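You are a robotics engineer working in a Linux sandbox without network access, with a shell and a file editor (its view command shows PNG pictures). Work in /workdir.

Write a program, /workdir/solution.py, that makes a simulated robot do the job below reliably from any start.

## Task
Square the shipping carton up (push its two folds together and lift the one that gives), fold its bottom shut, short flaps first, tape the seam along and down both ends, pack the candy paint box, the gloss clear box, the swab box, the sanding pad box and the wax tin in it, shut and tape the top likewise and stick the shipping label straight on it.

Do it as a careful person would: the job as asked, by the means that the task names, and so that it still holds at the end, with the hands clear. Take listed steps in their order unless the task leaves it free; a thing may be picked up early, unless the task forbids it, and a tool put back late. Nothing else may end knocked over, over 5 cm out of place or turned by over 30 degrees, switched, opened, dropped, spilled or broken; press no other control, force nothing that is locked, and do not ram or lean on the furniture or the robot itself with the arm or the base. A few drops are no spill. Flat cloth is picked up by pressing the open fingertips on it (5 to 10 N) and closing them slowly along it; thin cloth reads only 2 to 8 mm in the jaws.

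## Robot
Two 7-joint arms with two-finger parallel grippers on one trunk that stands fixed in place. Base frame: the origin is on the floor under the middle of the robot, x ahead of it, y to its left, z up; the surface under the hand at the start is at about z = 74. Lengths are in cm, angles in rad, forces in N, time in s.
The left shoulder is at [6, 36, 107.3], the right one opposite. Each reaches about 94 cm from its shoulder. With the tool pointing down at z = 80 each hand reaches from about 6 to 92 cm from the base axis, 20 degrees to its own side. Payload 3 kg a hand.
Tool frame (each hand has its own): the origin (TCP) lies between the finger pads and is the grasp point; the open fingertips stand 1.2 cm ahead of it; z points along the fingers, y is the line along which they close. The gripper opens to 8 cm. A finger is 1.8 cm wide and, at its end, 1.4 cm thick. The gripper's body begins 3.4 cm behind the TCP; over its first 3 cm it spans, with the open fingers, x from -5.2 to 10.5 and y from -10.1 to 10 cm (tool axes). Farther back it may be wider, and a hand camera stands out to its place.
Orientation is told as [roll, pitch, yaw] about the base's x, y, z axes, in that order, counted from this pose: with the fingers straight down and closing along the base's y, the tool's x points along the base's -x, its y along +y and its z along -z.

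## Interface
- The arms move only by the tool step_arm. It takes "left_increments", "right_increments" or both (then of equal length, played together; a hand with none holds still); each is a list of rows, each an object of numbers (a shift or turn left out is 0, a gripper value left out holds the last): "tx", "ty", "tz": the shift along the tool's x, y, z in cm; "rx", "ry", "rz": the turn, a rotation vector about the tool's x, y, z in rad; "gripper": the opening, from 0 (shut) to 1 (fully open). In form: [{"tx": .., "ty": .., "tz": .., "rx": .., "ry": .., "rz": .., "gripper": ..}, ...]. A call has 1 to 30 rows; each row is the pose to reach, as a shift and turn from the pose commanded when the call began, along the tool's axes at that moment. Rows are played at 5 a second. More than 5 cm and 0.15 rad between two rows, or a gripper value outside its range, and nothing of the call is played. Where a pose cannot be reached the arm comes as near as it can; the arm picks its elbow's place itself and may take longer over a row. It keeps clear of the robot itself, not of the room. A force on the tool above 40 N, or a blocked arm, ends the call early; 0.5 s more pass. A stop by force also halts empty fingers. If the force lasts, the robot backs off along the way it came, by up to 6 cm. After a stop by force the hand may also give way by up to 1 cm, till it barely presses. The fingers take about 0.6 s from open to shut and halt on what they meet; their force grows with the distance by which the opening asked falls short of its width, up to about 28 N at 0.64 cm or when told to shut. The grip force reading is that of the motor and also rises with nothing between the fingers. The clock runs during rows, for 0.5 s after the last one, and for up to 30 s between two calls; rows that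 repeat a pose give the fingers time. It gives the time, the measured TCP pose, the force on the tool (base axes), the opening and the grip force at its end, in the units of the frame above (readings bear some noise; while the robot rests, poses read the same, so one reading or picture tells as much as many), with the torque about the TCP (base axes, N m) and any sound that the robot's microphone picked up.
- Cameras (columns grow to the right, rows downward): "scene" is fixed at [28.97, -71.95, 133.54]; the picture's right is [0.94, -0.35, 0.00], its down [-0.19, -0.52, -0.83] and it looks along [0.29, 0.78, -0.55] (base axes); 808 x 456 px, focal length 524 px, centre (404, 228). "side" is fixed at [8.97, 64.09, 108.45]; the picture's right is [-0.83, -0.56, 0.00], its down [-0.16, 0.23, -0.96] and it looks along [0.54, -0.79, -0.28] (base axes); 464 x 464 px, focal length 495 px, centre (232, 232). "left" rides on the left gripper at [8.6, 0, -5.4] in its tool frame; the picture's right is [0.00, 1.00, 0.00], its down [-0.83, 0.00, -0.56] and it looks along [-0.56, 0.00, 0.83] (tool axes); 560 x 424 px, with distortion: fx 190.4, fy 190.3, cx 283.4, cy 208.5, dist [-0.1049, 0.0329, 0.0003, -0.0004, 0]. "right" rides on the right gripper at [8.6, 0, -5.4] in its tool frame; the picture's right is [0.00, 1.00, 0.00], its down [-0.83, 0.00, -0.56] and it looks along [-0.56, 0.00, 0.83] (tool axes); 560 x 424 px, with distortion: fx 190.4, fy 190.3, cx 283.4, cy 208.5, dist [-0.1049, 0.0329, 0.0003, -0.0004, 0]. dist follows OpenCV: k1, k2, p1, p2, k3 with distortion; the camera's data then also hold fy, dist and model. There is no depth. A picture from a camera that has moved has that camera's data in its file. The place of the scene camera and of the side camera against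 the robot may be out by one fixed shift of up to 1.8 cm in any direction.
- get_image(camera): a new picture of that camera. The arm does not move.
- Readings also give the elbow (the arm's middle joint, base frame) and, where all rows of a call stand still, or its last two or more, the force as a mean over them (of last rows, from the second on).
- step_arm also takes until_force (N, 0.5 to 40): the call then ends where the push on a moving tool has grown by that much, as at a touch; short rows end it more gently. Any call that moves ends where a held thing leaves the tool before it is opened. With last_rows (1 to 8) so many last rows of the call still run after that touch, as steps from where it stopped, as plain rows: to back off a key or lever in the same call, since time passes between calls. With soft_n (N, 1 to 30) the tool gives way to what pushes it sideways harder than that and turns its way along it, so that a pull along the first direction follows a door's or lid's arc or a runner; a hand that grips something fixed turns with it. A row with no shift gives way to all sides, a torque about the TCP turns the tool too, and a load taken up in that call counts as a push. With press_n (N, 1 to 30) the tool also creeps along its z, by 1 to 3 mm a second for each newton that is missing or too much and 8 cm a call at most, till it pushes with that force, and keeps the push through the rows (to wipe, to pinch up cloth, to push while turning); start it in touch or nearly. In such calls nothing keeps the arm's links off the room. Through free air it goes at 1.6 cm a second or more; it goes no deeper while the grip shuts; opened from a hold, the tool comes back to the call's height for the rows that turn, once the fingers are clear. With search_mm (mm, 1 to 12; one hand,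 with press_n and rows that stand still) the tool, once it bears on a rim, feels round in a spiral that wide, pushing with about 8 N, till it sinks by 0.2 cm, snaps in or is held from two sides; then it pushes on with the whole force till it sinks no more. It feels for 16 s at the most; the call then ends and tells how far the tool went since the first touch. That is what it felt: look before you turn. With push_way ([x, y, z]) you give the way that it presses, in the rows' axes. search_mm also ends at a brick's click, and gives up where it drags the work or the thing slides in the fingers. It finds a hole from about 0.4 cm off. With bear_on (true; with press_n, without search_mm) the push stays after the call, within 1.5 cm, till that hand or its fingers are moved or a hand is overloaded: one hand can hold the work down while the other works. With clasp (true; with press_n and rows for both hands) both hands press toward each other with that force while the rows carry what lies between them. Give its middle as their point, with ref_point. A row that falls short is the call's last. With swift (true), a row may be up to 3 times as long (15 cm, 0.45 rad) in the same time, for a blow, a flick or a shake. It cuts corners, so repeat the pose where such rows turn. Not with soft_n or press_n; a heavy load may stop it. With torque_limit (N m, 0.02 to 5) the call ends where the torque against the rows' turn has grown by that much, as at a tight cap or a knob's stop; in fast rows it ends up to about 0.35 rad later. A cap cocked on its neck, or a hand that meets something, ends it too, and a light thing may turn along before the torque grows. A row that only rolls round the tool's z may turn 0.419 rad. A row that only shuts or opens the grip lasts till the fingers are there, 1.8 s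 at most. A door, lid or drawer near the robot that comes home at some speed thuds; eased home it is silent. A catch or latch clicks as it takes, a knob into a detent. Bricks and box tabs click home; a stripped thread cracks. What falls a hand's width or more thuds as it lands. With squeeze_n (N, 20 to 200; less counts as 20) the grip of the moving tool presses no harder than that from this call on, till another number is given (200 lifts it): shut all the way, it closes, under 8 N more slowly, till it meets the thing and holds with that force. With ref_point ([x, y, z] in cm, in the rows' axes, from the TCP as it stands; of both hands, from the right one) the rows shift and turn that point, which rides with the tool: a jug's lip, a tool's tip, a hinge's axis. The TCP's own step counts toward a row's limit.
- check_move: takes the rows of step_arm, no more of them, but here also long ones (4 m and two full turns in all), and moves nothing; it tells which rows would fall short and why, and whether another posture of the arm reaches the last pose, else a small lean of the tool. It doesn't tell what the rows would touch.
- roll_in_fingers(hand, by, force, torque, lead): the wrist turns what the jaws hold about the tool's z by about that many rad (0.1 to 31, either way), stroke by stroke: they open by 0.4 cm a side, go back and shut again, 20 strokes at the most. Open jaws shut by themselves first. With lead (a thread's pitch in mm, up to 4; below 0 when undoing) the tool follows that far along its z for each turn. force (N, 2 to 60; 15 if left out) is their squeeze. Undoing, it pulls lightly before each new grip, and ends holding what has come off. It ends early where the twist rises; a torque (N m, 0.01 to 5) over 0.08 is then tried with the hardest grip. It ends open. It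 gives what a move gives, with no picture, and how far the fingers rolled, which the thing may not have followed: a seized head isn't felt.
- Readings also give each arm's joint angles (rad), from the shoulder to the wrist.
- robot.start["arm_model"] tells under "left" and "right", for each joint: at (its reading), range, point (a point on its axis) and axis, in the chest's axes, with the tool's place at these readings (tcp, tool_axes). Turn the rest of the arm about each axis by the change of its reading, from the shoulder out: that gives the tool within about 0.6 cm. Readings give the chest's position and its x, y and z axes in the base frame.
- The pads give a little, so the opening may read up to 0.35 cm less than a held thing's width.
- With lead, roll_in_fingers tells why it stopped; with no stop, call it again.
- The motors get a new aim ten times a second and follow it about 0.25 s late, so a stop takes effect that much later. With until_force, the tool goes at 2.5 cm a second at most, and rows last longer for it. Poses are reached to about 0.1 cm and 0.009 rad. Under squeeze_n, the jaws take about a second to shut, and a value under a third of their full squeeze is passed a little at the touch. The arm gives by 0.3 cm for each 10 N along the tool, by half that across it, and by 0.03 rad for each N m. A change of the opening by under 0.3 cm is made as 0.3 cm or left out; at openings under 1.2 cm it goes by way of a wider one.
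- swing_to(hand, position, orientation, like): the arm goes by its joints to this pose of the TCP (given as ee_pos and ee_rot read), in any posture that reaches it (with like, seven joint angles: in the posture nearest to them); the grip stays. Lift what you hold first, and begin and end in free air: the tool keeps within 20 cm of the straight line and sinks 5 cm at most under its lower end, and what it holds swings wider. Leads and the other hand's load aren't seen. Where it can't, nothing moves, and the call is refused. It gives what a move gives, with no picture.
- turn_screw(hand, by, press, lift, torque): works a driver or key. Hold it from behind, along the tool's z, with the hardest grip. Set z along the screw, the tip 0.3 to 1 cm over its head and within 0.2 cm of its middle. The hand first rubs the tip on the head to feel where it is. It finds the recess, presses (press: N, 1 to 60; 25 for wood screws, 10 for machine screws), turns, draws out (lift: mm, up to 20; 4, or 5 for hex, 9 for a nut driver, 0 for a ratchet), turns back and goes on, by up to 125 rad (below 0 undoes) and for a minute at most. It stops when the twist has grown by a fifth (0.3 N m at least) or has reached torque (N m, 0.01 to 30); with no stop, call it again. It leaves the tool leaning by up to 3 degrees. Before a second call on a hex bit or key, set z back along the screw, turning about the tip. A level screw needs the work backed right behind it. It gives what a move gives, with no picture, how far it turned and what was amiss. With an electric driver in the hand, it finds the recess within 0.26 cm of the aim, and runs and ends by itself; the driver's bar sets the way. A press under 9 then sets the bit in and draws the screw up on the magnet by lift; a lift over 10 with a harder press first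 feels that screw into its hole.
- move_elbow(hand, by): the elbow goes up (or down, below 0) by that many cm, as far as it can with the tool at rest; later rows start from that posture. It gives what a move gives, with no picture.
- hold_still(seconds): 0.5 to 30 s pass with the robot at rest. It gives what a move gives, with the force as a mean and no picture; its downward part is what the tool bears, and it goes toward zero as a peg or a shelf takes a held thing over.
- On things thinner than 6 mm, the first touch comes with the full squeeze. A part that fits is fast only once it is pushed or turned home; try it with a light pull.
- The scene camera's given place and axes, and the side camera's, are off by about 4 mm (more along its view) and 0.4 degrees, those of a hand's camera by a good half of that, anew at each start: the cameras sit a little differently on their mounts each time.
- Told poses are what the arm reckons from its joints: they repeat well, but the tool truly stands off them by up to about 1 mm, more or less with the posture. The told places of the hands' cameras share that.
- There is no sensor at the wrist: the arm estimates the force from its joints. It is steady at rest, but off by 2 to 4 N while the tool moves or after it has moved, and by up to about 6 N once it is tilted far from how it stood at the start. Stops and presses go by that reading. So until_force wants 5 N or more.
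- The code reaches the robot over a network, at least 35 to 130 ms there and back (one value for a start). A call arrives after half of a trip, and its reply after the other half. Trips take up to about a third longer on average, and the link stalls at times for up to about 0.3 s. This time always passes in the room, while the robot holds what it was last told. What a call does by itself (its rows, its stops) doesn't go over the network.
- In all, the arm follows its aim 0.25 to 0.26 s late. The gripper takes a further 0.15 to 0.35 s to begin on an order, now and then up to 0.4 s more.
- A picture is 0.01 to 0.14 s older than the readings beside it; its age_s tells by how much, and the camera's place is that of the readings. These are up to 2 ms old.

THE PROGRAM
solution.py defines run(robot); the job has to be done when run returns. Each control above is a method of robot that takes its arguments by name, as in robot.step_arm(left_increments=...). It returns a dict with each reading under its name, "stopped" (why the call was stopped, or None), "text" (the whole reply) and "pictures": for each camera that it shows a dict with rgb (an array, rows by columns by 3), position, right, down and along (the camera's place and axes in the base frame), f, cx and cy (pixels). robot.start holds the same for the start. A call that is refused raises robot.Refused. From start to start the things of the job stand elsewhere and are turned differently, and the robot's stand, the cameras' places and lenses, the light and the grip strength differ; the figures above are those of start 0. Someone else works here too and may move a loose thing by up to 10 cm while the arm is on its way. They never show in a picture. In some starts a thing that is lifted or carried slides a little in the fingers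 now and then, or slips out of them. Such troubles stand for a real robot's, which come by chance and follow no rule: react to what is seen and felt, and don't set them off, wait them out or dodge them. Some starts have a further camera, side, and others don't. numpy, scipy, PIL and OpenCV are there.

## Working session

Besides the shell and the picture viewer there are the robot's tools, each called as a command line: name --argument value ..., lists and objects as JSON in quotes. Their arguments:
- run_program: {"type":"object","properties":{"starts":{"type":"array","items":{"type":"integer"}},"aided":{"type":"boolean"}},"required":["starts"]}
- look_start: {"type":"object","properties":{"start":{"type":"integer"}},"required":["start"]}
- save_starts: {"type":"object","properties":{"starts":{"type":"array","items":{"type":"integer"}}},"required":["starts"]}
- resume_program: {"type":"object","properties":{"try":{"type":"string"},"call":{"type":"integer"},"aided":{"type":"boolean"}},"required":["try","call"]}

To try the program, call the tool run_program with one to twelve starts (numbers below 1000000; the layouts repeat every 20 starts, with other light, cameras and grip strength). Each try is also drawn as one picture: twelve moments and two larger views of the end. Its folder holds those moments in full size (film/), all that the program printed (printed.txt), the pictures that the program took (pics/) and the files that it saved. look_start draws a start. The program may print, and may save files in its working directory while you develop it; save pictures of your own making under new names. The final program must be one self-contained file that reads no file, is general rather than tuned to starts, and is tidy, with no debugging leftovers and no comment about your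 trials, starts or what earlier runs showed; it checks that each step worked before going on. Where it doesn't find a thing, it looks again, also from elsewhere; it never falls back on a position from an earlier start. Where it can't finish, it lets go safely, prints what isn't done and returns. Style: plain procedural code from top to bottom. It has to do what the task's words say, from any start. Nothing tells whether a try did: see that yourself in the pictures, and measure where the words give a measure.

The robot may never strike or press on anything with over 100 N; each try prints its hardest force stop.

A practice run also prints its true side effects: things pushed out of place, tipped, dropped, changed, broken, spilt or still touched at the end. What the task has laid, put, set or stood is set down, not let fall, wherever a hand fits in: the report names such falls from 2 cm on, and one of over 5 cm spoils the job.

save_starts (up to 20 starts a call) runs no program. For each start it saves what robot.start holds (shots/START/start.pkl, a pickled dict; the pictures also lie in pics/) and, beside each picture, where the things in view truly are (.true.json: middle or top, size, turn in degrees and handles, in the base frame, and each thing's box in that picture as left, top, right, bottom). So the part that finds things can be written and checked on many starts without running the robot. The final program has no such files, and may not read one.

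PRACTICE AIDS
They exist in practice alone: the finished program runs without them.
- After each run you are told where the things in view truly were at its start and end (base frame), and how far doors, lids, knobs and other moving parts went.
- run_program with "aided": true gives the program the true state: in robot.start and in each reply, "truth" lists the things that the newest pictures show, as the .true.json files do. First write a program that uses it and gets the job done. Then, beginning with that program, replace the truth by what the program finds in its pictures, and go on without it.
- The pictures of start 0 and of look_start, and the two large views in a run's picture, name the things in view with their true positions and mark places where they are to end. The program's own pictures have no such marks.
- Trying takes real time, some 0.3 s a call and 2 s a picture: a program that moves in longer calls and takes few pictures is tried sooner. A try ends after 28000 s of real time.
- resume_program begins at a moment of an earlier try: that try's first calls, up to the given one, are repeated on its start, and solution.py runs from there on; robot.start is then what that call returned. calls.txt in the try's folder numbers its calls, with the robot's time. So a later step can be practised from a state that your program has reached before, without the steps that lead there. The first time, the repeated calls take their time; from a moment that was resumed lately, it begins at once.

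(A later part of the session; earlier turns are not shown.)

```bash
cd /workdir; ls; wc -l fin/*.py; cat mk2.sh logs.sh; cat fin/a_head.py fin/b_move.py
```

```text
__pycache__
crop.sh
fin
fin_old
kin.py
last.sh
logs.sh
mk.sh
mk2.sh
mont.py
parts
pics
py
runs
shots
show.sh
solution.py
start0
tmp
vis.py
   67 fin/a_head.py
  225 fin/b_move.py
  165 fin/c_look.py
   55 fin/c_seek.py
  240 fin/d_square.py
   79 fin/dev.py
   64 fin/e_flaps.py
  179 fin/f_tape.py
   74 fin/g_pack.py
   66 fin/h_label.py
   38 fin/i_run.py
   23 fin/t1.py
   43 fin/t2.py
   12 fin/tc.py
 1330 total
#!/bin/bash
# dev build: fin parts + dev helpers + test main
cd /workdir; cat fin/[a-y]_*.py parts/am.py fin/dev.py $(for f in "$@"; do echo fin/$f.py; done) > solution.py; python3 -m py_compile solution.py
#!/bin/bash
cd /workdir; for d in $(ls -d runs/* | sort -V | tail -${1:-1}); do echo "== $d"; sed 's/, /,/g' $d/log.txt | grep -Ev "${X:-^$}" | cut -c1-${W:-200}; grep -v '^$' $d/printed.txt | tail -${P:-2} | cut -c1-200; done
"""Set up a shipping carton, pack it, tape it shut and label it, with two arms.

Lengths are in cm and angles in degrees. A pose is (position, axes), the axes being the columns of a matrix.
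A place is (x, y, yaw). On the carton, across is away from the robot and along follows the seam to the left.
"""
from types import SimpleNamespace

import cv2
import numpy as np
from scipy.spatial.transform import Rotation

X, Y, Z = np.eye(3)
HANDS = ('left', 'right')
TABLE = 74.0
TIP = 1.2                    # fingertips ahead of the TCP
FINGER = 0.9                 # half the width of a finger
CAMERA = 8.6                 # the hand camera's place along the tool's x

LONG, SHORT, WALL, FLAP, CARD = 24.0, 17.0, 10.1, 8.6, 0.35
HINGE_LONG, HINGE_SHORT = 12.15, 8.65    # from the carton's middle to the middle planes of its walls
TOP_INVERTED, TOP_UPRIGHT = 92.9, 84.5   # the shut flaps, with the carton on its open flaps and on its bottom

# The tape gun, from the middle of its handle: forward, towards the roll, and along the roll's axis.
GUN_GRIP, GUN_ROLLER = np.array([5.0, 0.0, 0.8]), np.array([23.4, -3.45, 0.0])
GUN_HEIGHT, GUN_WIDTH = 76.9, 2.2        # the lying gun's handle
LABEL, LABEL_HEIGHT = 11.4, 81.5         # the label's length, and its height on the feeder

# The goods in the order of packing. They form a narrow stack that the short flaps can swing past.
# stowed: along, across and height above the carton's floor, then the hand's place across and its lean.
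BOARD, FLOOR = 74.8, 74.7
GOODS = [SimpleNamespace(name=name, colour=colour, size=size, stowed=stowed) for name, colour, size, stowed in (
    ('candy paint box', 'red', (10.4, 4.0, 3.8), (2.5, 2.9, -0.25, 2.9, 5)),
    ('gloss clear box', 'blue', (10.4, 4.0, 3.8), (-2.5, -2.2, -0.25, -3.45, -5)),
    ('swab box', 'green', (8.0, 4.5, 2.2), (0.3, 4.0, 3.7, 3.0, 0)),
    ('sanding pad box', 'yellow', (7.4, 5.2, 3.0), (-0.3, -4.1, 3.75, -3.0, 0)),
    ('wax tin', 'grey', (5.2, 5.2, 2.6), (0.3, 3.0, 5.95, 3.0, 0)))]

# Where there is room for both hands: for the flat carton, and for folding, packing and taping.
FLAT_SPOT, STATION = np.array([44.5, -15.0, 0.0]), np.array([51.0, -10.0, 10.0])

# The parts of the bench that are searched for the goods, the tape gun and the label.
GOODS_AREA, GUN_AREA, LABEL_AREA = np.array([[50.0, 19.5, 0.0], [41.0, -48.0, 0.0], [69.0, -28.5, 0.0]])

# Arm postures (joint angles) from which the moves that follow stay within the joints' ranges.
POSTURES = {
    'left down': [0.09, 0.06, 0.03, 2.21, 0.0, 0.87, 0.12],
    'right down': [0.2, -0.02, 0.13, 2.07, 0.0, 1.1, 0.32],
    'left clasp': [0.49, 0.2, 0.08, 2.32, 1.76, 0.88, 0.68],
    'right clasp': [0.03, 0.06, -0.39, 2.44, 1.05, 1.45, 0.59],
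    'left at front flap': [0.38, -0.5, 0.6, 2.7, -0.1, 0.7, -0.35],
    'right at back flap': [-0.3, 0.74, 0.75, 1.2, -0.4, 1.72, -1.35],
    'left on flaps': [0.47, -0.03, 0.2, 2.18, 0.38, 0.7, -0.89],
    'left over gun': [0.06, 0.61, 0.59, 1.63, 0.0, 1.32, -2.35],
    'right at gun': [-2.08, 0.62, 1.4, 2.68, -2.1, 0.15, -1.92],
    'right taping high': [-1.9, 1.0, 1.4, 2.45, -1.9, -0.1, 1.3],
    'right taping low': [-1.74, 1.31, 1.18, 2.37, -2.36, -0.05, 1.56],
    'right at label': [-0.56, 0.08, 0.71, 2.51, -2.75, 0.4, 1.25],
    'right labelling': [-1.37, 1.3, 1.51, 2.53, -0.7, 0.7, -2.64],
}

state = SimpleNamespace()


class Trouble(Exception):
    """A step that did not work."""


# ---------------------------------------------------------------- geometry

def sin(degrees):
    return np.sin(np.radians(degrees))


def cos(degrees):
    return np.cos(np.radians(degrees))


def unit(vector):
    return np.asarray(vector, float) / np.linalg.norm(vector)


def rot(axis, degrees):
    return Rotation.from_rotvec(unit(axis) * np.radians(degrees)).as_matrix()


def axes(z, x):
    """Tool axes with the fingers along z and the camera towards x."""
    z = unit(z)
    x = unit(x - z * (x @ z))
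    return np.column_stack([x, np.cross(z, x), z])


DOWN = axes(-Z, -X)


def at_height(point, z):
    return np.array([point[0], point[1], z])


def shifted(pose, by):
    return pose[0] + by, pose[1]


def raised(poses, by):
    return {hand: shifted(pose, Z * by) for hand, pose in poses.items()}


def tip_at(point, turn, edge=0):
    """The pose that puts the fingertips (edge: -1 or 1 for their edges along the tool's x) at a point."""
    return point - turn @ [edge * FINGER, 0, TIP], turn


def between(start, end, share):
    twist = Rotation.from_matrix(start[1].T @ end[1]).as_rotvec()
    return start[0] + (end[0] - start[0]) * share, start[1] @ Rotation.from_rotvec(twist * share).as_matrix()


def apart(one, other):
    """The distance (cm) and the turn (rad) between two poses."""
    return np.linalg.norm(other[0] - one[0]), Rotation.from_matrix(one[1].T @ other[1]).magnitude()


# ---------------------------------------------------------------- moving the arms

def measured(hand):
    turn = Rotation.from_euler('xyz', state.last[hand + '_ee_rot']).as_matrix()
    return np.array(state.last[hand + '_ee_pos']), turn @ DOWN


def force(hand):
    return np.array(state.last[hand + '_wrist_force'])


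def opening(hand):
    return state.last[hand + '_gripper_width']


def take_reply(reply):
    state.last = reply
    LOG_HEARD(reply)


def rows_through(waypoints, step, turn):
    """Fill a list of {hand: pose} with poses in between, so that no row is longer than step and turn."""
    rows, now = [], dict(state.aim)
    for goal in waypoints:
        gaps = [apart(now[hand], pose) for hand, pose in goal.items()]
        count = max(1, int(np.ceil(max(max(far / step, twist / turn) for far, twist in gaps) - 1e-6)))
        rows += [{hand: between(now[hand], pose, k / count) for hand, pose in goal.items()}
                 for k in range(1, count + 1)]
        now.update(goal)
    return rows


def follow(waypoints, grip=None, step=4.0, turn=0.14, may_stop=False, **options):
    """Move one hand or both through waypoints, with the fingers opened to grip (cm). True if they got there."""
    rows = rows_through(waypoints, step, turn)
    for first in range(0, len(rows), 30):
        part, increments = rows[first:first + 30], {}
        for hand in part[0]:
            origin, frame = state.aim[hand]
            increments[hand + '_increments'] = []
            for row in part:
                values = [*frame.T @ (row[hand][0] - origin), *Rotation.from_matrix(frame.T @ row[hand][1]).as_rotvec()]
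                increment = dict(zip(('tx', 'ty', 'tz', 'rx', 'ry', 'rz'), map(float, values)))
                if grip is not None:
                    increment['gripper'] = float(min(1.0, grip / 8))
                increments[hand + '_increments'].append(increment)
        take_reply(state.robot.step_arm(**increments, **options))
        state.aim.update(part[-1])
        stop = state.last['stopped']
        if stop or 'out of reach' in state.last['text']:
            LOG('!!', stop, [line[:230] for line in state.last['text'].split('\n') if 'out of reach' in line])
            state.aim.update({hand: measured(hand) for hand in part[0]})
            if not stop and all(np.less(apart(state.aim[hand], pose), (1.5, 0.1)).all() for hand, pose in part[-1].items()):
                continue
            if may_stop:
                return False
            raise Trouble('a move ended early: ' + (stop or 'out of reach'))
    return True


def move(hand, pose, **options):
    return follow([{hand: pose}], **options)


def shift(hand, by, **options):
    return move(hand, shifted(state.aim[hand], by), **options)


def shift_both(left, right, **options):
    return follow([{'left': shifted(state.aim['left'], left), 'right': shifted(state.aim['right'], right)}], **options)


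def move_exactly(hand, pose, **options):
    """Move through free air, then take out what earlier touches have left between aim and pose."""
    move(hand, pose, **options)
    state.aim[hand] = measured(hand)
    move(hand, pose)


def set_grip(hand, width):
    follow([{hand: state.aim[hand]}] * 7, grip=width, may_stop=True)


def wait(seconds):
    take_reply(state.robot.hold_still(seconds=seconds))


def arm_pose(hand, joints):
    """The tool's pose at these joint angles, and its Jacobian (shifts in units of 30 cm)."""
    model = state.arms[hand]
    turn, offset, points, hinges = np.eye(3), np.zeros(3), [], []
    for point, axis, angle in zip(np.array(model['point']), np.array(model['axis']), joints - model['at']):
        points.append(turn @ point + offset)
        hinges.append(turn @ axis)
        joint = rot(axis, np.degrees(angle))
        offset, turn = offset + turn @ (point - joint @ point), turn @ joint
    tcp = turn @ model['tcp'] + offset
    jacobian = np.vstack([np.cross(hinges, tcp - np.array(points)).T / 30, np.transpose(hinges)])
    tool = Rotation.from_matrix(turn @ np.transpose(model['tool_axes'])).as_matrix()
    return (tcp + state.last['chest position'], tool), jacobian


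def joints_for(hand, joints, position, turn=None):
    """Joint angles near the given ones that bring the tool to a position and, if given, to these axes."""
    low, high = np.transpose(state.arms[hand]['range'])
    joints = np.array(joints, float)
    for _ in range(40):
        (tcp, tool), jacobian = arm_pose(hand, joints)
        error = (position - tcp) / 30
        if turn is not None:
            error = np.r_[error, Rotation.from_matrix(turn @ tool.T).as_rotvec()]
        jacobian = jacobian[:len(error)]
        change = jacobian.T @ np.linalg.solve(jacobian @ jacobian.T + 2e-3 * np.eye(len(error)), error)
        largest = np.abs(change).max()
        joints = np.clip(joints + change * min(1, 0.3 / (largest + 1e-9)), low + 0.08, high - 0.08)
        if largest < 1e-3:
            break
    return joints


def swing(hand, pose, joints):
    orientation = Rotation.from_matrix(pose[1] @ DOWN.T).as_euler('xyz')
    take_reply(state.robot.swing_to(hand=hand, position=pose[0].tolist(), orientation=orientation.tolist(),
                                    like=joints.tolist()))
    state.aim[hand] = measured(hand)
    if state.last['stopped']:
        raise Trouble('a swing ended early: ' + state.last['stopped'])


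def straying(hand, start, end):
    """How far the TCP leaves the straight line when the joints go from start to end."""
    one, midway, other = (arm_pose(hand, joints)[0][0] for joints in (start, (start + end) / 2, end))
    return np.linalg.norm(midway - (one + other) / 2)


def travel(hand, pose, posture, rise=0.0, roll=0.0):
    """Go by the joints to a pose in a named posture (its last joint turned on by roll), on an arc rise high."""
    start, origin = np.array(state.last[hand + '_joint angles']), measured(hand)[0]
    end = joints_for(hand, np.array(POSTURES[f'{hand} {posture}']) + np.radians(roll) * np.eye(7)[6], *pose)
    for hops in range(1 + int(np.abs(end - start).max() / 0.8), 12):
        stops = [joints_for(hand, start + (end - start) * share,
                            origin + (pose[0] - origin) * share + Z * rise * sin(180 * share))
                 for share in np.arange(1, hops) / hops]
        if max(straying(hand, *pair) for pair in zip([start] + stops, stops + [end])) < 3:
            break
    for joints in stops:
        try:
            swing(hand, arm_pose(hand, joints)[0], joints)
        except state.robot.Refused:
            LOG('!! hop refused', hand, posture)
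            continue
    try:
        swing(hand, pose, end)
    except state.robot.Refused:
        LOG('!! swing refused', hand, posture, apart(measured(hand), pose))
        move(hand, pose)


def park(hand, rise=4.0):
    """Bring a hand to its own side, fingers down, clear of the work."""
    travel(hand, (np.array([48.0, 36.0 if hand == 'left' else -44.0, 106.0]), DOWN), 'down', rise)


def back_off(hand):
    """Draw a hand back from whatever it touches, and raise it."""
    state.aim[hand] = measured(hand)
    shift(hand, -state.aim[hand][1][:, 2] * 2, step=1, may_stop=True)
    shift(hand, Z * max(2.0, 104 - state.aim[hand][0][2]), step=2, may_stop=True)
```

```bash
cd /workdir; cat fin/f_tape.py; cat fin/dev.py fin/t2.py; cat parts/am.py
```

```text
# ---------------------------------------------------------------- the tape gun

GUN_HOLD = axes([sin(31), 0, -cos(31)], X)    # the right hand's axes in the gun's frame


def holding_gun(origin, frame):
    """The right hand's pose that puts the gun at this pose."""
    return origin + frame @ GUN_GRIP, frame @ GUN_HOLD


def at_gun(place, above=0.0):
    return holding_gun(at_height(place, GUN_HEIGHT + above), rot(Z, place[2]))


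def rolling(point, along, lean):
    """The right hand's pose with the gun's roller at a point and its handle trailing by lean."""
    forward, to_roll = along * sin(lean) - Z * cos(lean), -along * cos(lean) - Z * sin(lean)
    frame = np.column_stack([forward, to_roll, np.cross(forward, to_roll)])
    return holding_gun(point - frame @ GUN_ROLLER, frame)


def holds_gun():
    return abs(opening('right') - GUN_WIDTH) < 0.4


def hub_in_fingers():
    """How far the hub of the held gun is seen from where it belongs, along the tool's z and x."""
    view, (tcp, tool) = look('right', 8), measured('right')
    pads = np.column_stack([Z, X, Y])
    view.position, view.frame = (view.position - tcp) @ tool @ pads, (tool @ pads).T @ view.frame
    seen, quality = match([view], 'red', [(face - GUN_GRIP) @ GUN_HOLD @ pads for face in GUN_HUB], (0, 0, 0), 4, 0, 0.5)
    LOG('hub', seen[:2], quality, opening('right'), SLIP())
    return seen if quality > 0.4 else np.full(3, np.inf)


def gun_sits_well():
    return holds_gun() and near(hub_in_fingers(), state.hub, 0.7, 1)


def find_gun():
    shape = [face + Z * GUN_HEIGHT for face in GUN_HANDLE + GUN_HUB]
    place = find('the tape gun', lambda target, higher: [look_from('right', at_gun(target, 16 + higher), 'at gun', 8)],
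                 'red', {'gun': shape}, GUN_AREA, 14, 60, 0.4)[0]
    return close_in('the tape gun', 'right', lambda place: at_gun(place, 8), 'red', shape, place, 30, 4.4)


def lift_gun(place):
    """Pick the gun up by the front of its handle. True if it sits well in the fingers."""
    if not move('right', at_gun(place), step=1.5, until_force=10, may_stop=True):
        return False
    set_grip('right', 0)
    state.hub = hub_in_fingers()
    return near(state.hub, np.zeros(3), 1.5, 1) and shift('right', Z * 12, step=1, may_stop=True) and gun_sits_well()


def lay_gun(place):
    """Set the gun down at a place, if it is still in the fingers, and take the hand off it."""
    if holds_gun():
        move('right', at_gun(place, -0.3), step=0.8, until_force=12, may_stop=True)
    set_grip('right', 4.4)
    shift('right', Z * 12, step=2)


def take_gun():
    """Gives the place where the gun lay."""
    rest = place = find_gun()
    for _ in range(4):
        if lift_gun(place):
            return rest
        lay_gun(place)
        place = find_gun()
    raise Trouble('the tape gun could not be held')


def put_gun_back(rest):
    for tries_left in 2, 1, 0:
        travel('right', at_gun(rest, 14), 'at gun', rise=8)
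        lay_gun(rest)
        if near(find_gun(), rest, 2.5, 15) or not tries_left:
            break
        take_gun()
    shift('right', Z * 6)
    park('right', 8)


# ---------------------------------------------------------------- taping

def run_tape(place, top):
    """Hold the flaps shut and run the tape up the right wall, along the seam and down the left wall."""
    middle, (across, along, _) = at_height(place, top), rot(Z, place[2]).T
    posture = 'taping high' if top == TOP_INVERTED else 'taping low'

    def gun(way, height, lean):
        return rolling(middle + along * way + Z * height, along, lean)

    def hop(*spots):
        for spot in spots:
            move_exactly('right', gun(*spot), step=1, turn=0.1)

    def pressing(towards, newtons):
        """What press_n has to ask for, the gun being clear, so that the roller presses with so many newtons."""
        return {'towards': towards, 'press': max(1.0, newtons - force('right') @ towards)}

    def roll_on(start, end, towards, press, settle=0):
        state.aim['right'] = gun(*start)
        count = int(max(np.hypot(*np.subtract(end, start)[:2]) / 0.7, abs(end[2] - start[2]) / 3.5)) + 1
        spots = [start] * settle + list(np.linspace(start, end, count + 1)[1:])
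        follow([{'right': gun(*spot)} for spot in spots], press_n=float(press),
               push_way=(gun(*np.mean([start, end], axis=0))[1].T @ towards).tolist())
        LOG_ROLL(end, middle, place[2], press)

    travel('right', gun(-19, 3, 42), posture, rise=8)
    holding = axes(-Z * cos(23) - along * sin(23), along)
    travel('left', tip_at(middle + along * 9.5 + Z * 14, holding), 'on flaps')
    LOG_HOVER('tape', ['left'], standing_shape(top, 90, 48), place)
    if not gun_sits_well():
        raise Trouble('the tape gun slid in the fingers')
    move('left', tip_at(middle + along * 9.5 + Z * 7, holding), grip=5.6)
    move('left', tip_at(middle + along * 9.5 - Z * 0.3, holding), step=1)

    move('right', gun(-15.5, -3.6, 45))
    hop((-14.3, -3.6, 45))
    roll_on((-14.3, -3.6, 45), (-14.3, -0.5, 45), **pressing(along, 6), settle=12)
    hop((-14.6, 0, 45), (-13.4, 1.8, 30), (-11.4, 1.9, 17))
    down = pressing(-Z, 9)
    roll_on((-11.4, 1.9, 17), (-3, 1.9, 8), **down, settle=8)
    shift('left', Z * 1.5, step=0.5)
    shift('left', along * 3 + Z * 8)
    move('left', (np.array([62.0, 42.0, 112.0]), holding))
    spots = np.linspace((-3, 1.9, 8), (11.3, 1.9, -45), 5)
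    for start, end in zip(spots, spots[1:]):
        roll_on(start, end, **down)
    hop((11.5, 2.6, -45), (14.1, 1.6, -60), (14.4, -0.9, -72))

    holding, corner = axes(-Z - across / 2, across), middle + along * 9 + across * 6
    travel('left', tip_at(corner + across * 10 + along * 6 + Z * 8, holding), 'over gun')
    move('left', tip_at(corner + Z * 2, holding), grip=0)
    move('left', tip_at(corner - Z * 0.5, holding), step=0.5)
    roll_on((14.4, -0.9, -72), (14.4, -4.6, -72), **pressing(-along, 7), settle=10)
    hop((14.8, -4.6, -72), (14.6, -4.6, -36))
    roll_on((14.6, -4.6, -36), (14.6, -4.65, -36), **pressing(-along, 5), settle=10)    # the blade cuts the tape
    hop((15.2, -4.6, -40))
    shift('left', Z * 3)
    shift('left', across * 10 + along * 6 + Z * 6)
    park('left')
    move('right', gun(16, 8, -40))
    travel('right', gun(-19, 7, 40), posture, rise=5)


def tape_shows(views, place, top):
    """Whether there is a band of tape along the whole seam and down both ends."""
    middle, (across, along, _) = at_height(place, top), rot(Z, place[2]).T
    spots = [middle + along * way for way in np.linspace(-10, 10, 7)]
    spots += [middle + along * side * (HINGE_LONG + CARD / 2) - Z * 2.5 for side in (1, -1)]
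    points = np.array(spots)[:, None] + across * np.array([-4.6, -4, 4, 4.6, -1, -0.4, 0.4, 1])[:, None]
    left, right = (sample(view, view.colours[0] - view.colours[1], points) for view in views)
    left, right = (amber[:, 4:].mean(axis=1) - amber[:, :4].mean(axis=1) for amber in (left, right))
    LOG('tape shows', left, right)
    return min(*np.maximum(left, right)[:-2], left[-2], right[-1]) > 0.08


def tape_seam(top):
    place = find_standing(top)[0]
    park('left')
    rest = take_gun()
    try:
        run_tape(place, top)
    except Trouble:
        back_off('left')
        park('left')
        shift('right', Z * 12, step=1, may_stop=True)
        raise
    finally:
        put_gun_back(rest)
    place, _, views = find_standing(top)
    if not tape_shows(views, place, top):
        raise Trouble('the tape does not cover the seam and both ends')



import builtins, pickle, traceback
def LOG(*a):
    with open('log.txt','a') as f: builtins.print(*[np.round(np.array(x,float),2).tolist() if isinstance(x,(np.ndarray,float,np.floating)) else x for x in a],file=f)
state.truth,state.heard,state.count,state.known,state.tag=[], '', 0, {}, ''
def NOTE(truth):
    if truth is None: return
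    state.truth=truth
def TR(): return {t['name']:t for t in state.truth}
def LOG_HEARD(reply):
    NOTE(reply.get('truth'))
    state.heard += ' '.join(line[7:] for line in reply['text'].split('\n') if line.startswith('heard'))
def look(hand, width=None):
    r=state.robot.get_image(camera=hand); NOTE(r.get('truth')); picture=r['pictures'][hand]; state.count+=1
    pickle.dump(dict(pic=picture,truth=r.get('truth'),tool=measured(hand),hand=hand,grey=state.grey[hand],width=width or opening(hand)),open(f'v{state.count:03d}_{state.tag}_{hand}.pkl','wb'))
    return view_from(picture, state.grey[hand], width or opening(hand))
def SHOT(cam='scene'):
    r=state.robot.get_image(camera=cam); NOTE(r.get('truth')); return r['pictures'][cam]
def QQ(h): return np.round(state.last[h+'_joint angles'],2).tolist()
def FF(): return f"L{state.last['left_wrist_force']} R{state.last['right_wrist_force']}".replace(' ','').replace('R',' R')
def THETA(): return [t['now'] if 'back' not in n else round(180-t['now'],1) for n,t in TR().items() if n.endswith('wall')][:1]
def FLAPS():
    return ' '.join(f"{n[16:].replace(' flap','').replace('bottom','B').replace('top','T').replace('front','f').replace('back','b').replace('left','l').replace('right','r').replace(' ','')}={t['now']:.0f}" for n,t in sorted(TR().items()) if 'flap' in n)
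def TRUE_PLACE(name):
    T=TR()
    if 'carton' in name:
        W={n.split()[2]:np.array(t['centre']) for n,t in T.items() if n.endswith('wall')}; c=T.get('shipping carton')
        if 'left' in W and 'right' in W and THETA()[0]>80:
            d=W['left']-W['right']; d*=np.sign(d[1]); return np.r_[((W['left']+W['right'])/2)[:2],np.degrees(np.arctan2(-d[0],d[1]))]
        if c and c['foot_top_z'][1]<75: return np.r_[(np.array(c['centre'])+rot(Z,c['yaw'])@X*8.5)[:2],c['yaw']+90]
        if c and 'back' in W: return np.r_[((W['back']+c['centre'])/2)[:2],(c['yaw']+180)%180-90]
        return None
    for n,t in T.items():
        if n.endswith(name.replace('the ','')):
            return np.r_[(t['handles'][0] if 'gun' in n else t['centre'])[:2],t['yaw']+(90 if 'label' in n else 0)]
def ERR(name,place):
    t=TRUE_PLACE(name)
    if t is None: return ''
    e=place-t; e[2]=0 if 'tin' in name else (e[2]+90)%180-90
    return f'err {np.round(e,1).tolist()}'.replace(', ',',')
def LOG_FIT(name,best,fits):
    LOG(f' v{state.count}',name[-12:],best,str(np.round(fits[best][0],1).tolist()).replace(' ',''),'q',' '.join(f'{q:.2f}'[1:] for _,q in fits.values()),ERR(name,fits[best][0]),*([THETA(),FLAPS()] if 'carton' in name and state.truth else []))
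def LOG_HOVER(tag,hands,faces,place,colour='card'):
    V=[look(h) for h in hands]; a,qa=match(V,colour,faces,place,1,2); b,qb=match(V,colour,faces,place,12,20)
    LOG(f' v{state.count} hover',tag,np.round(a-place,1),round(float(qa),2),np.round(b-place,1),round(float(qb),2))
def LOG_AT(good,shape,place,turns):
    a,qa=match([look('left')],good.colour,shape,place,3,20*turns,.5); LOG(f' v{state.count} at',np.round(a-place,1),round(float(qa),2),ERR(good.name,place))
def LOG_STEP(name):
    state.tag=name.replace('the ','').replace(' ','')[:9]; LOG('##',name,state.last['time_s'],'call',getattr(state,'calls',''),state.heard); state.heard=''
def LOG_TROUBLE(e):
    LOG('EXC',' < '.join(f'{f.name}:{f.line[:50]}' for f in traceback.extract_tb(e.__traceback__)[::-1][:4]),repr(e))
    LOG('   ',state.last['time_s'],*[f"{h} {state.last[h+'_ee_pos']} {QQ(h)} w{opening(h)}" for h in HANDS],FF(),state.heard)
def WHERE(middle,yaw):
    p,R=measured('right'); return rot(Z,yaw).T@(p+R@GUN_HOLD.T@(GUN_ROLLER-GUN_GRIP)-middle)
def SLIP():
    g=TR().get('red tape gun')
    if not g: return ''
    p,R=measured('right'); return np.round(GUN_HOLD@R.T@(np.array(g['centre'])-p)+GUN_GRIP-[9.38,1.69,0],1)
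def LOG_ROLL(end,middle,yaw,press):
    LOG(' roll',np.round(WHERE(middle,yaw),1),round(press,1),np.round(rot(Z,yaw).T@force('right'),0),state.heard.replace('rip, ','').replace('rip',''),SLIP(),MARGIN('right')); state.heard=''
def MARGIN(h):
    lo,hi=np.transpose(state.arms[h]['range']); q=np.array(state.last[h+'_joint angles']); m=np.minimum(q-lo,hi-q); return f'q{m.argmin()+1}:{m.min():.2f}'
def LOG_LABEL(tag,place):
    SHOT(); t=TR().get('shipping label')
    LOG(' label',tag,t and f"{np.round(rot(Z,place[2]).T@(np.array(t['centre'])-at_height(place,TOP_UPRIGHT)),1).tolist()} yaw {t['yaw']-place[2]:.1f} tilt {t['tilt']} z {t['foot_top_z']}",FF())
def INIT(robot):
    state.robot,state.last=robot,robot.start
    state.arms=robot.start.get('arm_model',ARM0); state.aim={h:measured(h) for h in HANDS}
    state.bias=np.zeros(3)
    state.grey={h:grey_of(robot.get_image(camera=h)['pictures'][h]) for h in HANDS}
def STEPS_FROM(robot,first,last=99):
    INIT(robot)
    for step in STEPS[first:last]:
        if not attempt(*step): break
main=JOB=run
def run(robot):
    try: main(robot)
    except Exception as e: LOG_TROUBLE(e); LOG(traceback.format_exc()[-600:])
    LOG('## end',state.last['time_s'])
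def main(robot):
    INIT(robot); top=TOP_INVERTED
    place=find_standing(top)[0]; place=TRUE_PLACE('carton'); park('left'); rest=take_gun()
    middle, (across, along, _) = at_height(place, top), rot(Z, place[2]).T
    gun=lambda way,height,lean: rolling(middle + along * way + Z * height, along, lean)
    def L(t): LOG(t,np.round(WHERE(middle,place[2]),2),np.round(rot(Z,place[2]).T@force('right'),1),SLIP(),state.heard,QQ('right')); state.heard=''
    def press(towards,n,rows=10):
        follow([{'right':state.aim['right']}]*rows,press_n=n,push_way=(state.aim['right'][1].T@towards).tolist()); state.aim['right']=measured('right')
    travel('right', gun(-19, 3, 45), 'taping high', rise=8)
    holding = axes(-Z * cos(23) - along * sin(23), along)
    travel('left', tip_at(middle + along * 9.5 + Z * 14, holding), 'on flaps')
    move('left', tip_at(middle + along * 9.5 + Z * 7, holding), grip=5.6)
    move('left', tip_at(middle + along * 9.5 - Z * 0.3, holding), step=1)
    move('right', gun(-15.5, -3.6, 45)); L('free')
    for w in (-14.8,-14.5,-14.2,-13.9,-13.6,-13.4,-13.2,-13.0,-12.8):
        move('right', gun(w, -3.6, 45),step=.5); L(w)
    move('right', gun(-14.2, -3.6, 45),step=.5); L('back')
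    for k in range(3): press(along,5); L('press')
    move_exactly('right', gun(-13.1, -3.6, 45),step=.5); L('pos')
    for h in (-2.6,-1.6,-.4): move('right', gun(-13.1, h, 45),step=.7); L(h)
    for spot in (-14.6, 0, 45), (-13.4, 1.8, 30), (-11.4, 1.9, 17): move('right', gun(*spot), step=1, turn=0.1); L(spot)
    for h in (1.5,1.2,1.0,.8): move('right', gun(-11.4, h, 17),step=.7); L(h)
    for w in (-9,-7,-5,-3): move('right', gun(w, .8, np.interp(w,[-11.4,-3],[17,12])),step=.7); L(w)
    shift('left', Z * 1.5, step=0.5)
    shift('left', along * 3 + Z * 8)
    move('left', (np.array([62.0, 42.0, 112.0]), holding)); L('left off')
    for w in (-1,1,3,5,7,9,10.5,11.5): move('right', gun(w, .8, np.interp(w,[-3,11.3],[12,-45])),step=.7,turn=.06); L(w)
    for spot in (12.8, 1.6, -50), (14.4, 1.0, -60), (14.4, -0.5, -72): move('right', gun(*spot), step=1, turn=0.1); L(spot)
    holding, corner = axes(-Z - across / 2, across), middle + along * 9 + across * 6
    travel('left', tip_at(corner + across * 10 + along * 6 + Z * 8, holding), 'over gun')
    move('left', tip_at(corner + Z * 2, holding), grip=0)
    move('left', tip_at(corner - Z * 0.5, holding), step=0.5); L('held')
    for w in (14.1,13.8,13.6,13.4,13.2,13.0): move('right', gun(w, -.7, -72),step=.5); L(w)
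    for h in (-2,-3.5,-4.8): move('right', gun(13.0, h, -72),step=.7); L(h)
    for a in (-60,-50,-44,-40,-36,-32): move('right', gun(13.4, -4.8, a),step=.7,turn=.06); L(a)
    move('right',gun(15.5,-4.8,-40),step=1); L('off')
    shift('left', Z * 3)
    shift('left', across * 10 + along * 6 + Z * 6)
    park('left')
    move('right', gun(16, 8, -40)); L('up')
    travel('right', gun(-19, 7, 40), 'taping high', rise=5)
    put_gun_back(rest)
    place, _, views = find_standing(top); tape_shows(views,place,top)
ARM0={'left': {'at': [0.0946, 0.06178, 0.02758, 2.21116, -0.00244, 0.869, 0.12462], 'range': [[-2.86234, 2.86234], [-1.72788, 1.72788], [-2.86234, 2.86234], [0.10472, 3.03687], [-2.86234, 2.86234], [-0.57596, 3.12414], [-3.64774, 2.07694]], 'point': [[6.0, 36.0, 0.0], [6.0, 36.0, 0.0], [7.94, 35.82, 31.54], [16.12, 34.81, 31.03], [50.5, 30.55, 12.53], [50.5, 30.55, 12.53], [59.23, 29.47, 1.83]], 'axis': [[0.0, 0.0, -1.0], [0.0945, 0.9955, 0.0], [-0.0615, 0.0058, -0.9981], [0.122, 0.9925, -0.0017], [-0.7576, 0.0942, 0.6458], [0.1236, 0.9923, 0.0002], [0.0003, -0.0002, 1.0]], 'slides': [False, False, False, False, False, False, False], 'tcp': [59.23, 29.47, -8.17], 'tool_axes': [[-1.0, -0.0007, 0.0003], [-0.0007, 1.0, 0.0002], [-0.0003, 0.0002, -1.0]]}, 'right': {'at': [0.19827, -0.02443, 0.12549, 2.06769, 0.00349, 1.09799, 0.32201], 'range': [[-2.86234, 2.86234], [-1.72788, 1.72788], [-2.86234, 2.86234], [0.10472, 3.03687], [-2.86234, 2.86234], [-0.57596, 3.12414], [-3.64774, 2.07694]], 'point': [[6.0, -36.0, 0.0], [6.0, -36.0, 0.0], [5.24, -36.15, 31.59], [13.06, -33.53, 31.79], [49.05, -21.49, 21.66], [49.05, -21.49, 21.66], [57.4, -18.7, 10.96]], 'axis': [[0.0, 0.0, 1.0], [-0.197, 0.9804, 0.0], [-0.024, -0.0048, 0.9997], [-0.3181, 0.9481, -0.0031], [0.8446, 0.2819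, -0.4552], [-0.3166, 0.9486, 0.0], [0.0001, 0.0, -1.0]], 'slides': [False, False, False, False, False, False, False], 'tcp': [57.4, -18.7, 0.96], 'tool_axes': [[-1.0, -0.0001, -0.0001], [-0.0001, 1.0, 0.0], [0.0001, 0.0, -1.0]]}}
```

```bash
cd /workdir; cat fin/c_look.py fin/c_seek.py
```

```text
# ---------------------------------------------------------------- matching outlines in the hand cameras' pictures

def ramp(values, low, high):
    return np.clip((values - low) / (high - low), 0, 1)


# How much a pixel is of a colour, from the logarithms of red / green, blue / green and its brightness.
COLOURS = {
    'card': lambda r, b, light: ramp(r - b, 0.17, 0.33) * ramp(r, 0.0, 0.08),
    'red': lambda r, b, light: ramp(r + b, 0.12, 0.4) * ramp(r, 0.1, 0.25),
    'blue': lambda r, b, light: ramp(b - r, 0.15, 0.45) * ramp(b, 0.0, 0.1),
    'green': lambda r, b, light: ramp(-r, 0.0, 0.38) * ramp(-b, -0.05, 0.05),
    'yellow': lambda r, b, light: ramp(-b - 1.5 * np.abs(r - 0.08), 0.25, 0.5),
    'grey': lambda r, b, light: ramp(np.hypot(r, b), 0.2, 0.1),
    'white': lambda r, b, light: ramp(np.hypot(r, b), 0.2, 0.12) * ramp(light, -0.2, 0.25),
}


def log_colours(picture):
    return np.log(cv2.GaussianBlur(picture['rgb'].astype(np.float32), (0, 0), 0.7) + 4)


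def grey_of(picture):
    """The colour that a camera gives the grey body of its own hand."""
    return np.median(log_colours(picture)[380:420, 100:460], axis=(0, 1))


def view_from(picture, grey, width):
    """A picture's true colours, the part that the hand (open by width) leaves free, and the camera's pose."""
    red, green, blue = np.moveaxis(log_colours(picture) - grey, 2, 0)
    rows, columns = np.indices(red.shape)
    free = (rows > 3) & (rows < np.where(np.abs(columns - picture['cx']) < 9 * width - 6, 352, 256))
    return SimpleNamespace(lens=picture, colours=(red - green, blue - green, (red + green + blue) / 3),
                           free=free.astype(np.float32), position=np.array(picture['position']),
                           frame=np.column_stack([picture['right'], picture['down'], picture['along']]))


def look(hand, width=None):
    picture = state.robot.get_image(camera=hand)['pictures'][hand]
    KEEP(hand, picture)
    return view_from(picture, state.grey[hand], width or opening(hand))


def on_screen(view, points):
    """Where points fall on the plane one unit in front of the camera."""
    local = (points - view.position) @ view.frame
    return local[..., :2] / np.maximum(local[..., 2:], 0.5)


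def sample(view, image, points):
    """An image's values where the camera sees these points (an array of n x m x 3), 0 outside it."""
    lens, flat = view.lens, on_screen(view, points)
    squared = (flat ** 2).sum(axis=-1, keepdims=True)
    bent = flat * (1 + lens['dist'][0] * squared + lens['dist'][1] * squared ** 2)
    pixels = np.clip(bent * [lens['f'], lens['fy']] + [lens['cx'], lens['cy']], -9, 9999)
    return cv2.remap(image, pixels.astype(np.float32), None, cv2.INTER_LINEAR)


def prism(outline, low, high):
    """The faces of an upright prism."""
    bottom, top = (np.array([[*corner, z] for corner in outline]) for z in (low, high))
    return [bottom, top] + [np.array([bottom[k - 1], bottom[k], top[k], top[k - 1]]) for k in range(len(outline))]


def block(half_x, half_y, low, high, y=0.0):
    return prism([(-half_x, y - half_y), (half_x, y - half_y), (half_x, y + half_y), (-half_x, y + half_y)], low, high)


def drum(radius, low, high, x=0.0, y=0.0):
    return prism([(x + radius * cos(angle), y + radius * sin(angle)) for angle in range(0, 360, 15)], low, high)


def placed(points, places):
    """Points (n x 3) turned and shifted to each of the places (x, y, yaw)."""
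    x, y, yaw = np.atleast_2d(places).T[..., None]
    u, v, w = points.T
    return np.stack([x + u * cos(yaw) - v * sin(yaw), y + u * sin(yaw) + v * cos(yaw), w + 0 * x], axis=-1)


def outline(view, faces, place, spacing):
    """Points on the outline of the faces as the camera sees them at a place, and the way outward from each."""
    eye = rot(Z, -place[2]) @ (view.position - [place[0], place[1], 0])
    edges = {tuple(sorted((tuple(face[k - 1]), tuple(face[k])))) for face in faces for k in range(len(face))}
    points, normals = [], []
    for start, end in np.array(sorted(edges)):
        count = int(np.ceil(np.linalg.norm(end - start) / spacing))
        points += [start + (end - start) * (k + 0.5) / count for k in range(count)] * 2
        normal = unit(np.cross(end - start, start - eye))
        normals += [normal] * count + [-normal] * count
    points, normals = np.array(points), np.array(normals)
    probes = on_screen(view, placed(points + normals * 0.01, place)[0])
    covered = np.zeros(len(points), bool)
    for face in faces:
        corners = on_screen(view, placed(face, place)[0])
        sides, spokes = np.roll(corners, -1, axis=0) - corners, probes[:, None] - corners
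        turns = sides[:, 0] * spokes[..., 1] - sides[:, 1] * spokes[..., 0]
        covered |= (turns > 0).all(axis=1) | (turns < 0).all(axis=1)
    return points[~covered], normals[~covered]


def contrast(view, image, points, normals, places, depth):
    """For each place, how many of the outline's points have the colour inside them and not outside."""
    total = []
    for some in np.array_split(places, 1 + len(places) // 2000):
        step = sum(sample(view, image, placed(points - normals * gap, some))
                   - sample(view, image, placed(points + normals * gap, some)) for gap in (depth / 2.5, depth)) / 2
        total.append((step * sample(view, view.free, placed(points, some))).sum(axis=1))
    return np.concatenate(total)


def match(views, colour, faces, guess, reach, turn, step=1.0):
    """The place (x, y, yaw), within reach and turn of a guess, where the faces' outline fits a colour's edges best,
    and the share of that outline which shows there."""
    images = [cv2.GaussianBlur(COLOURS[colour](*view.colours).astype(np.float32), (0, 0), 1.2) for view in views]
    radius = max(np.hypot(face[:, 0], face[:, 1]).max() for face in faces)
    place, shifts, turns = np.array(guess, float), int(reach / step), int(np.radians(turn) * radius / step)
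    while step > 0.03:
        grid = np.mgrid[-shifts:shifts + 1, -shifts:shifts + 1, -turns:turns + 1].reshape(3, -1).T
        places = place + grid * [step, step, np.degrees(step / radius)]
        outlines = [outline(view, faces, place, radius / 12) for view in views]
        score = sum(contrast(view, image, *edge, places, max(1.5 * step, 0.4))
                    for view, image, edge in zip(views, images, outlines))
        place, step, shifts, turns = places[score.argmax()], step / 2, 2, 2 if turn else 0
    count = sum(len(points) for points, _ in outlines)
    shown = sum(sample(view, view.free, placed(points, place)).sum() for view, (points, _) in zip(views, outlines))
    return place, score.max() / max(shown, 0.7 * count)


# ---------------------------------------------------------------- the shapes of things

FLAT_SHAPE = block(13.75, 20.3, TABLE, TABLE + 0.7, y=-0.3)
GUN_HANDLE, GUN_HUB = block(6.9, GUN_WIDTH / 2, -1.5, 1.5), drum(3.6, 2.4, 2.5, x=12.6, y=2.56)


def lying_shape(angle, near=WALL / 2 + FLAP):
    """The carton on one long wall, its short walls raised by angle, reaching near towards the robot."""
    lean = np.array([-cos(angle), sin(angle)]) * HINGE_SHORT
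    middle = np.array([0, TABLE + CARD / 2 + lean[1]])
    corners = [middle + [side * (HINGE_LONG + CARD / 2), level * CARD / 2] + level * lean
               for side, level in ((-1, -1), (1, -1), (1, 1), (-1, 1))]
    return [face[:, [2, 0, 1]] for face in prism(corners, -near, WALL / 2 + FLAP)]


def standing_shape(top, short, long):
    """The standing carton with its upper short and long flaps folded inward by these angles."""
    faces = block(HINGE_SHORT + 0.15, HINGE_LONG + 0.15, TABLE, top - 0.2)
    for out, half, hinge, drop, angle in ((X, 11.9, HINGE_SHORT, 0.25, long), (Y, 8.2, HINGE_LONG, 0.55, short)):
        for side in (out, -out):
            root, wide = side * (hinge + 0.1) + Z * (top - drop), np.cross(Z, side) * half
            end = root + FLAP * (Z * cos(angle) - side * sin(angle))
            faces.append(np.array([root - wide, root + wide, end + wide, end - wide]))
    return faces


def good_shape(good, base):
    length, width, height = good.size
    if length == width:
        return drum(width / 2, base + height - 0.3, base + height)
    return block(length / 2, width / 2, base, base + height)


def label_shape(height):
    return block(LABEL / 2, 3.8, height, height)[:1]


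# ---------------------------------------------------------------- finding things

def near(place, other, distance, turn):
    return np.hypot(*(place - other)[:2]) < distance and abs(place[2] - other[2]) < turn


def view_pose(target, side, back, height):
    """Fingers down, with the camera back from the target towards side."""
    return at_height(at_height(target, 0) + side * (back - CAMERA), height), axes(-Z, side)


def look_from(hand, pose, posture='down', rise=3.0, roll=0.0):
    if np.greater(apart(state.aim[hand], pose), (0.5, 0.05)).any():
        travel(hand, pose, posture, rise, roll)
    if opening(hand) < 4:
        set_grip(hand, 6)
    return look(hand)


def find(name, views_of, colour, shapes, area, reach, turn, clear):
    """Search an area for a thing, if need be again from higher up and from either side.
    Gives its place, the key of the shape that fits it best, and the views."""
    for aside, higher in (0, 0), (0, 5), (7, 5), (-7, 5):
        views = views_of(area + Y * aside, higher)
        fits = {key: match(views, colour, faces, area, reach, turn) for key, faces in shapes.items()}
        best = max(fits, key=lambda key: fits[key][1])
        LOG_FIT(name, best, fits)
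        if fits[best][1] > clear:
            return fits[best][0], best, views
    raise Trouble(name + ' was not found')


def close_in(name, hand, hover, colour, faces, place, turn, grip):
    """Hover over a thing and look again, until it lies right where the hand is aimed."""
    for _ in range(4):
        move(hand, hover(place), grip=grip)
        aimed, (place, quality) = place, match([look(hand)], colour, faces, place, 12, turn)
        LOG_FIT(name, 'near', {'near': (place, quality)})
        if quality < 0.4:
            break
        if near(place, aimed, 1.5, 5):
            return place
    raise Trouble(name + ' was lost from sight')


def find_carton(shapes, area):
    """Look at the carton with both hands, from the left and from the right."""
    def views_of(target, higher):
        return [look_from(hand, view_pose(target, rot(Z, area[2]) @ unit([-0.6, side, 0]), 22, 113 + higher), roll=-50)
                for hand, side in zip(HANDS, (1, -1))]

    place, shape, views = find('the carton', views_of, 'card', shapes, area, 14, 35, 0.28)
    return place + state.bias, shape, views
```

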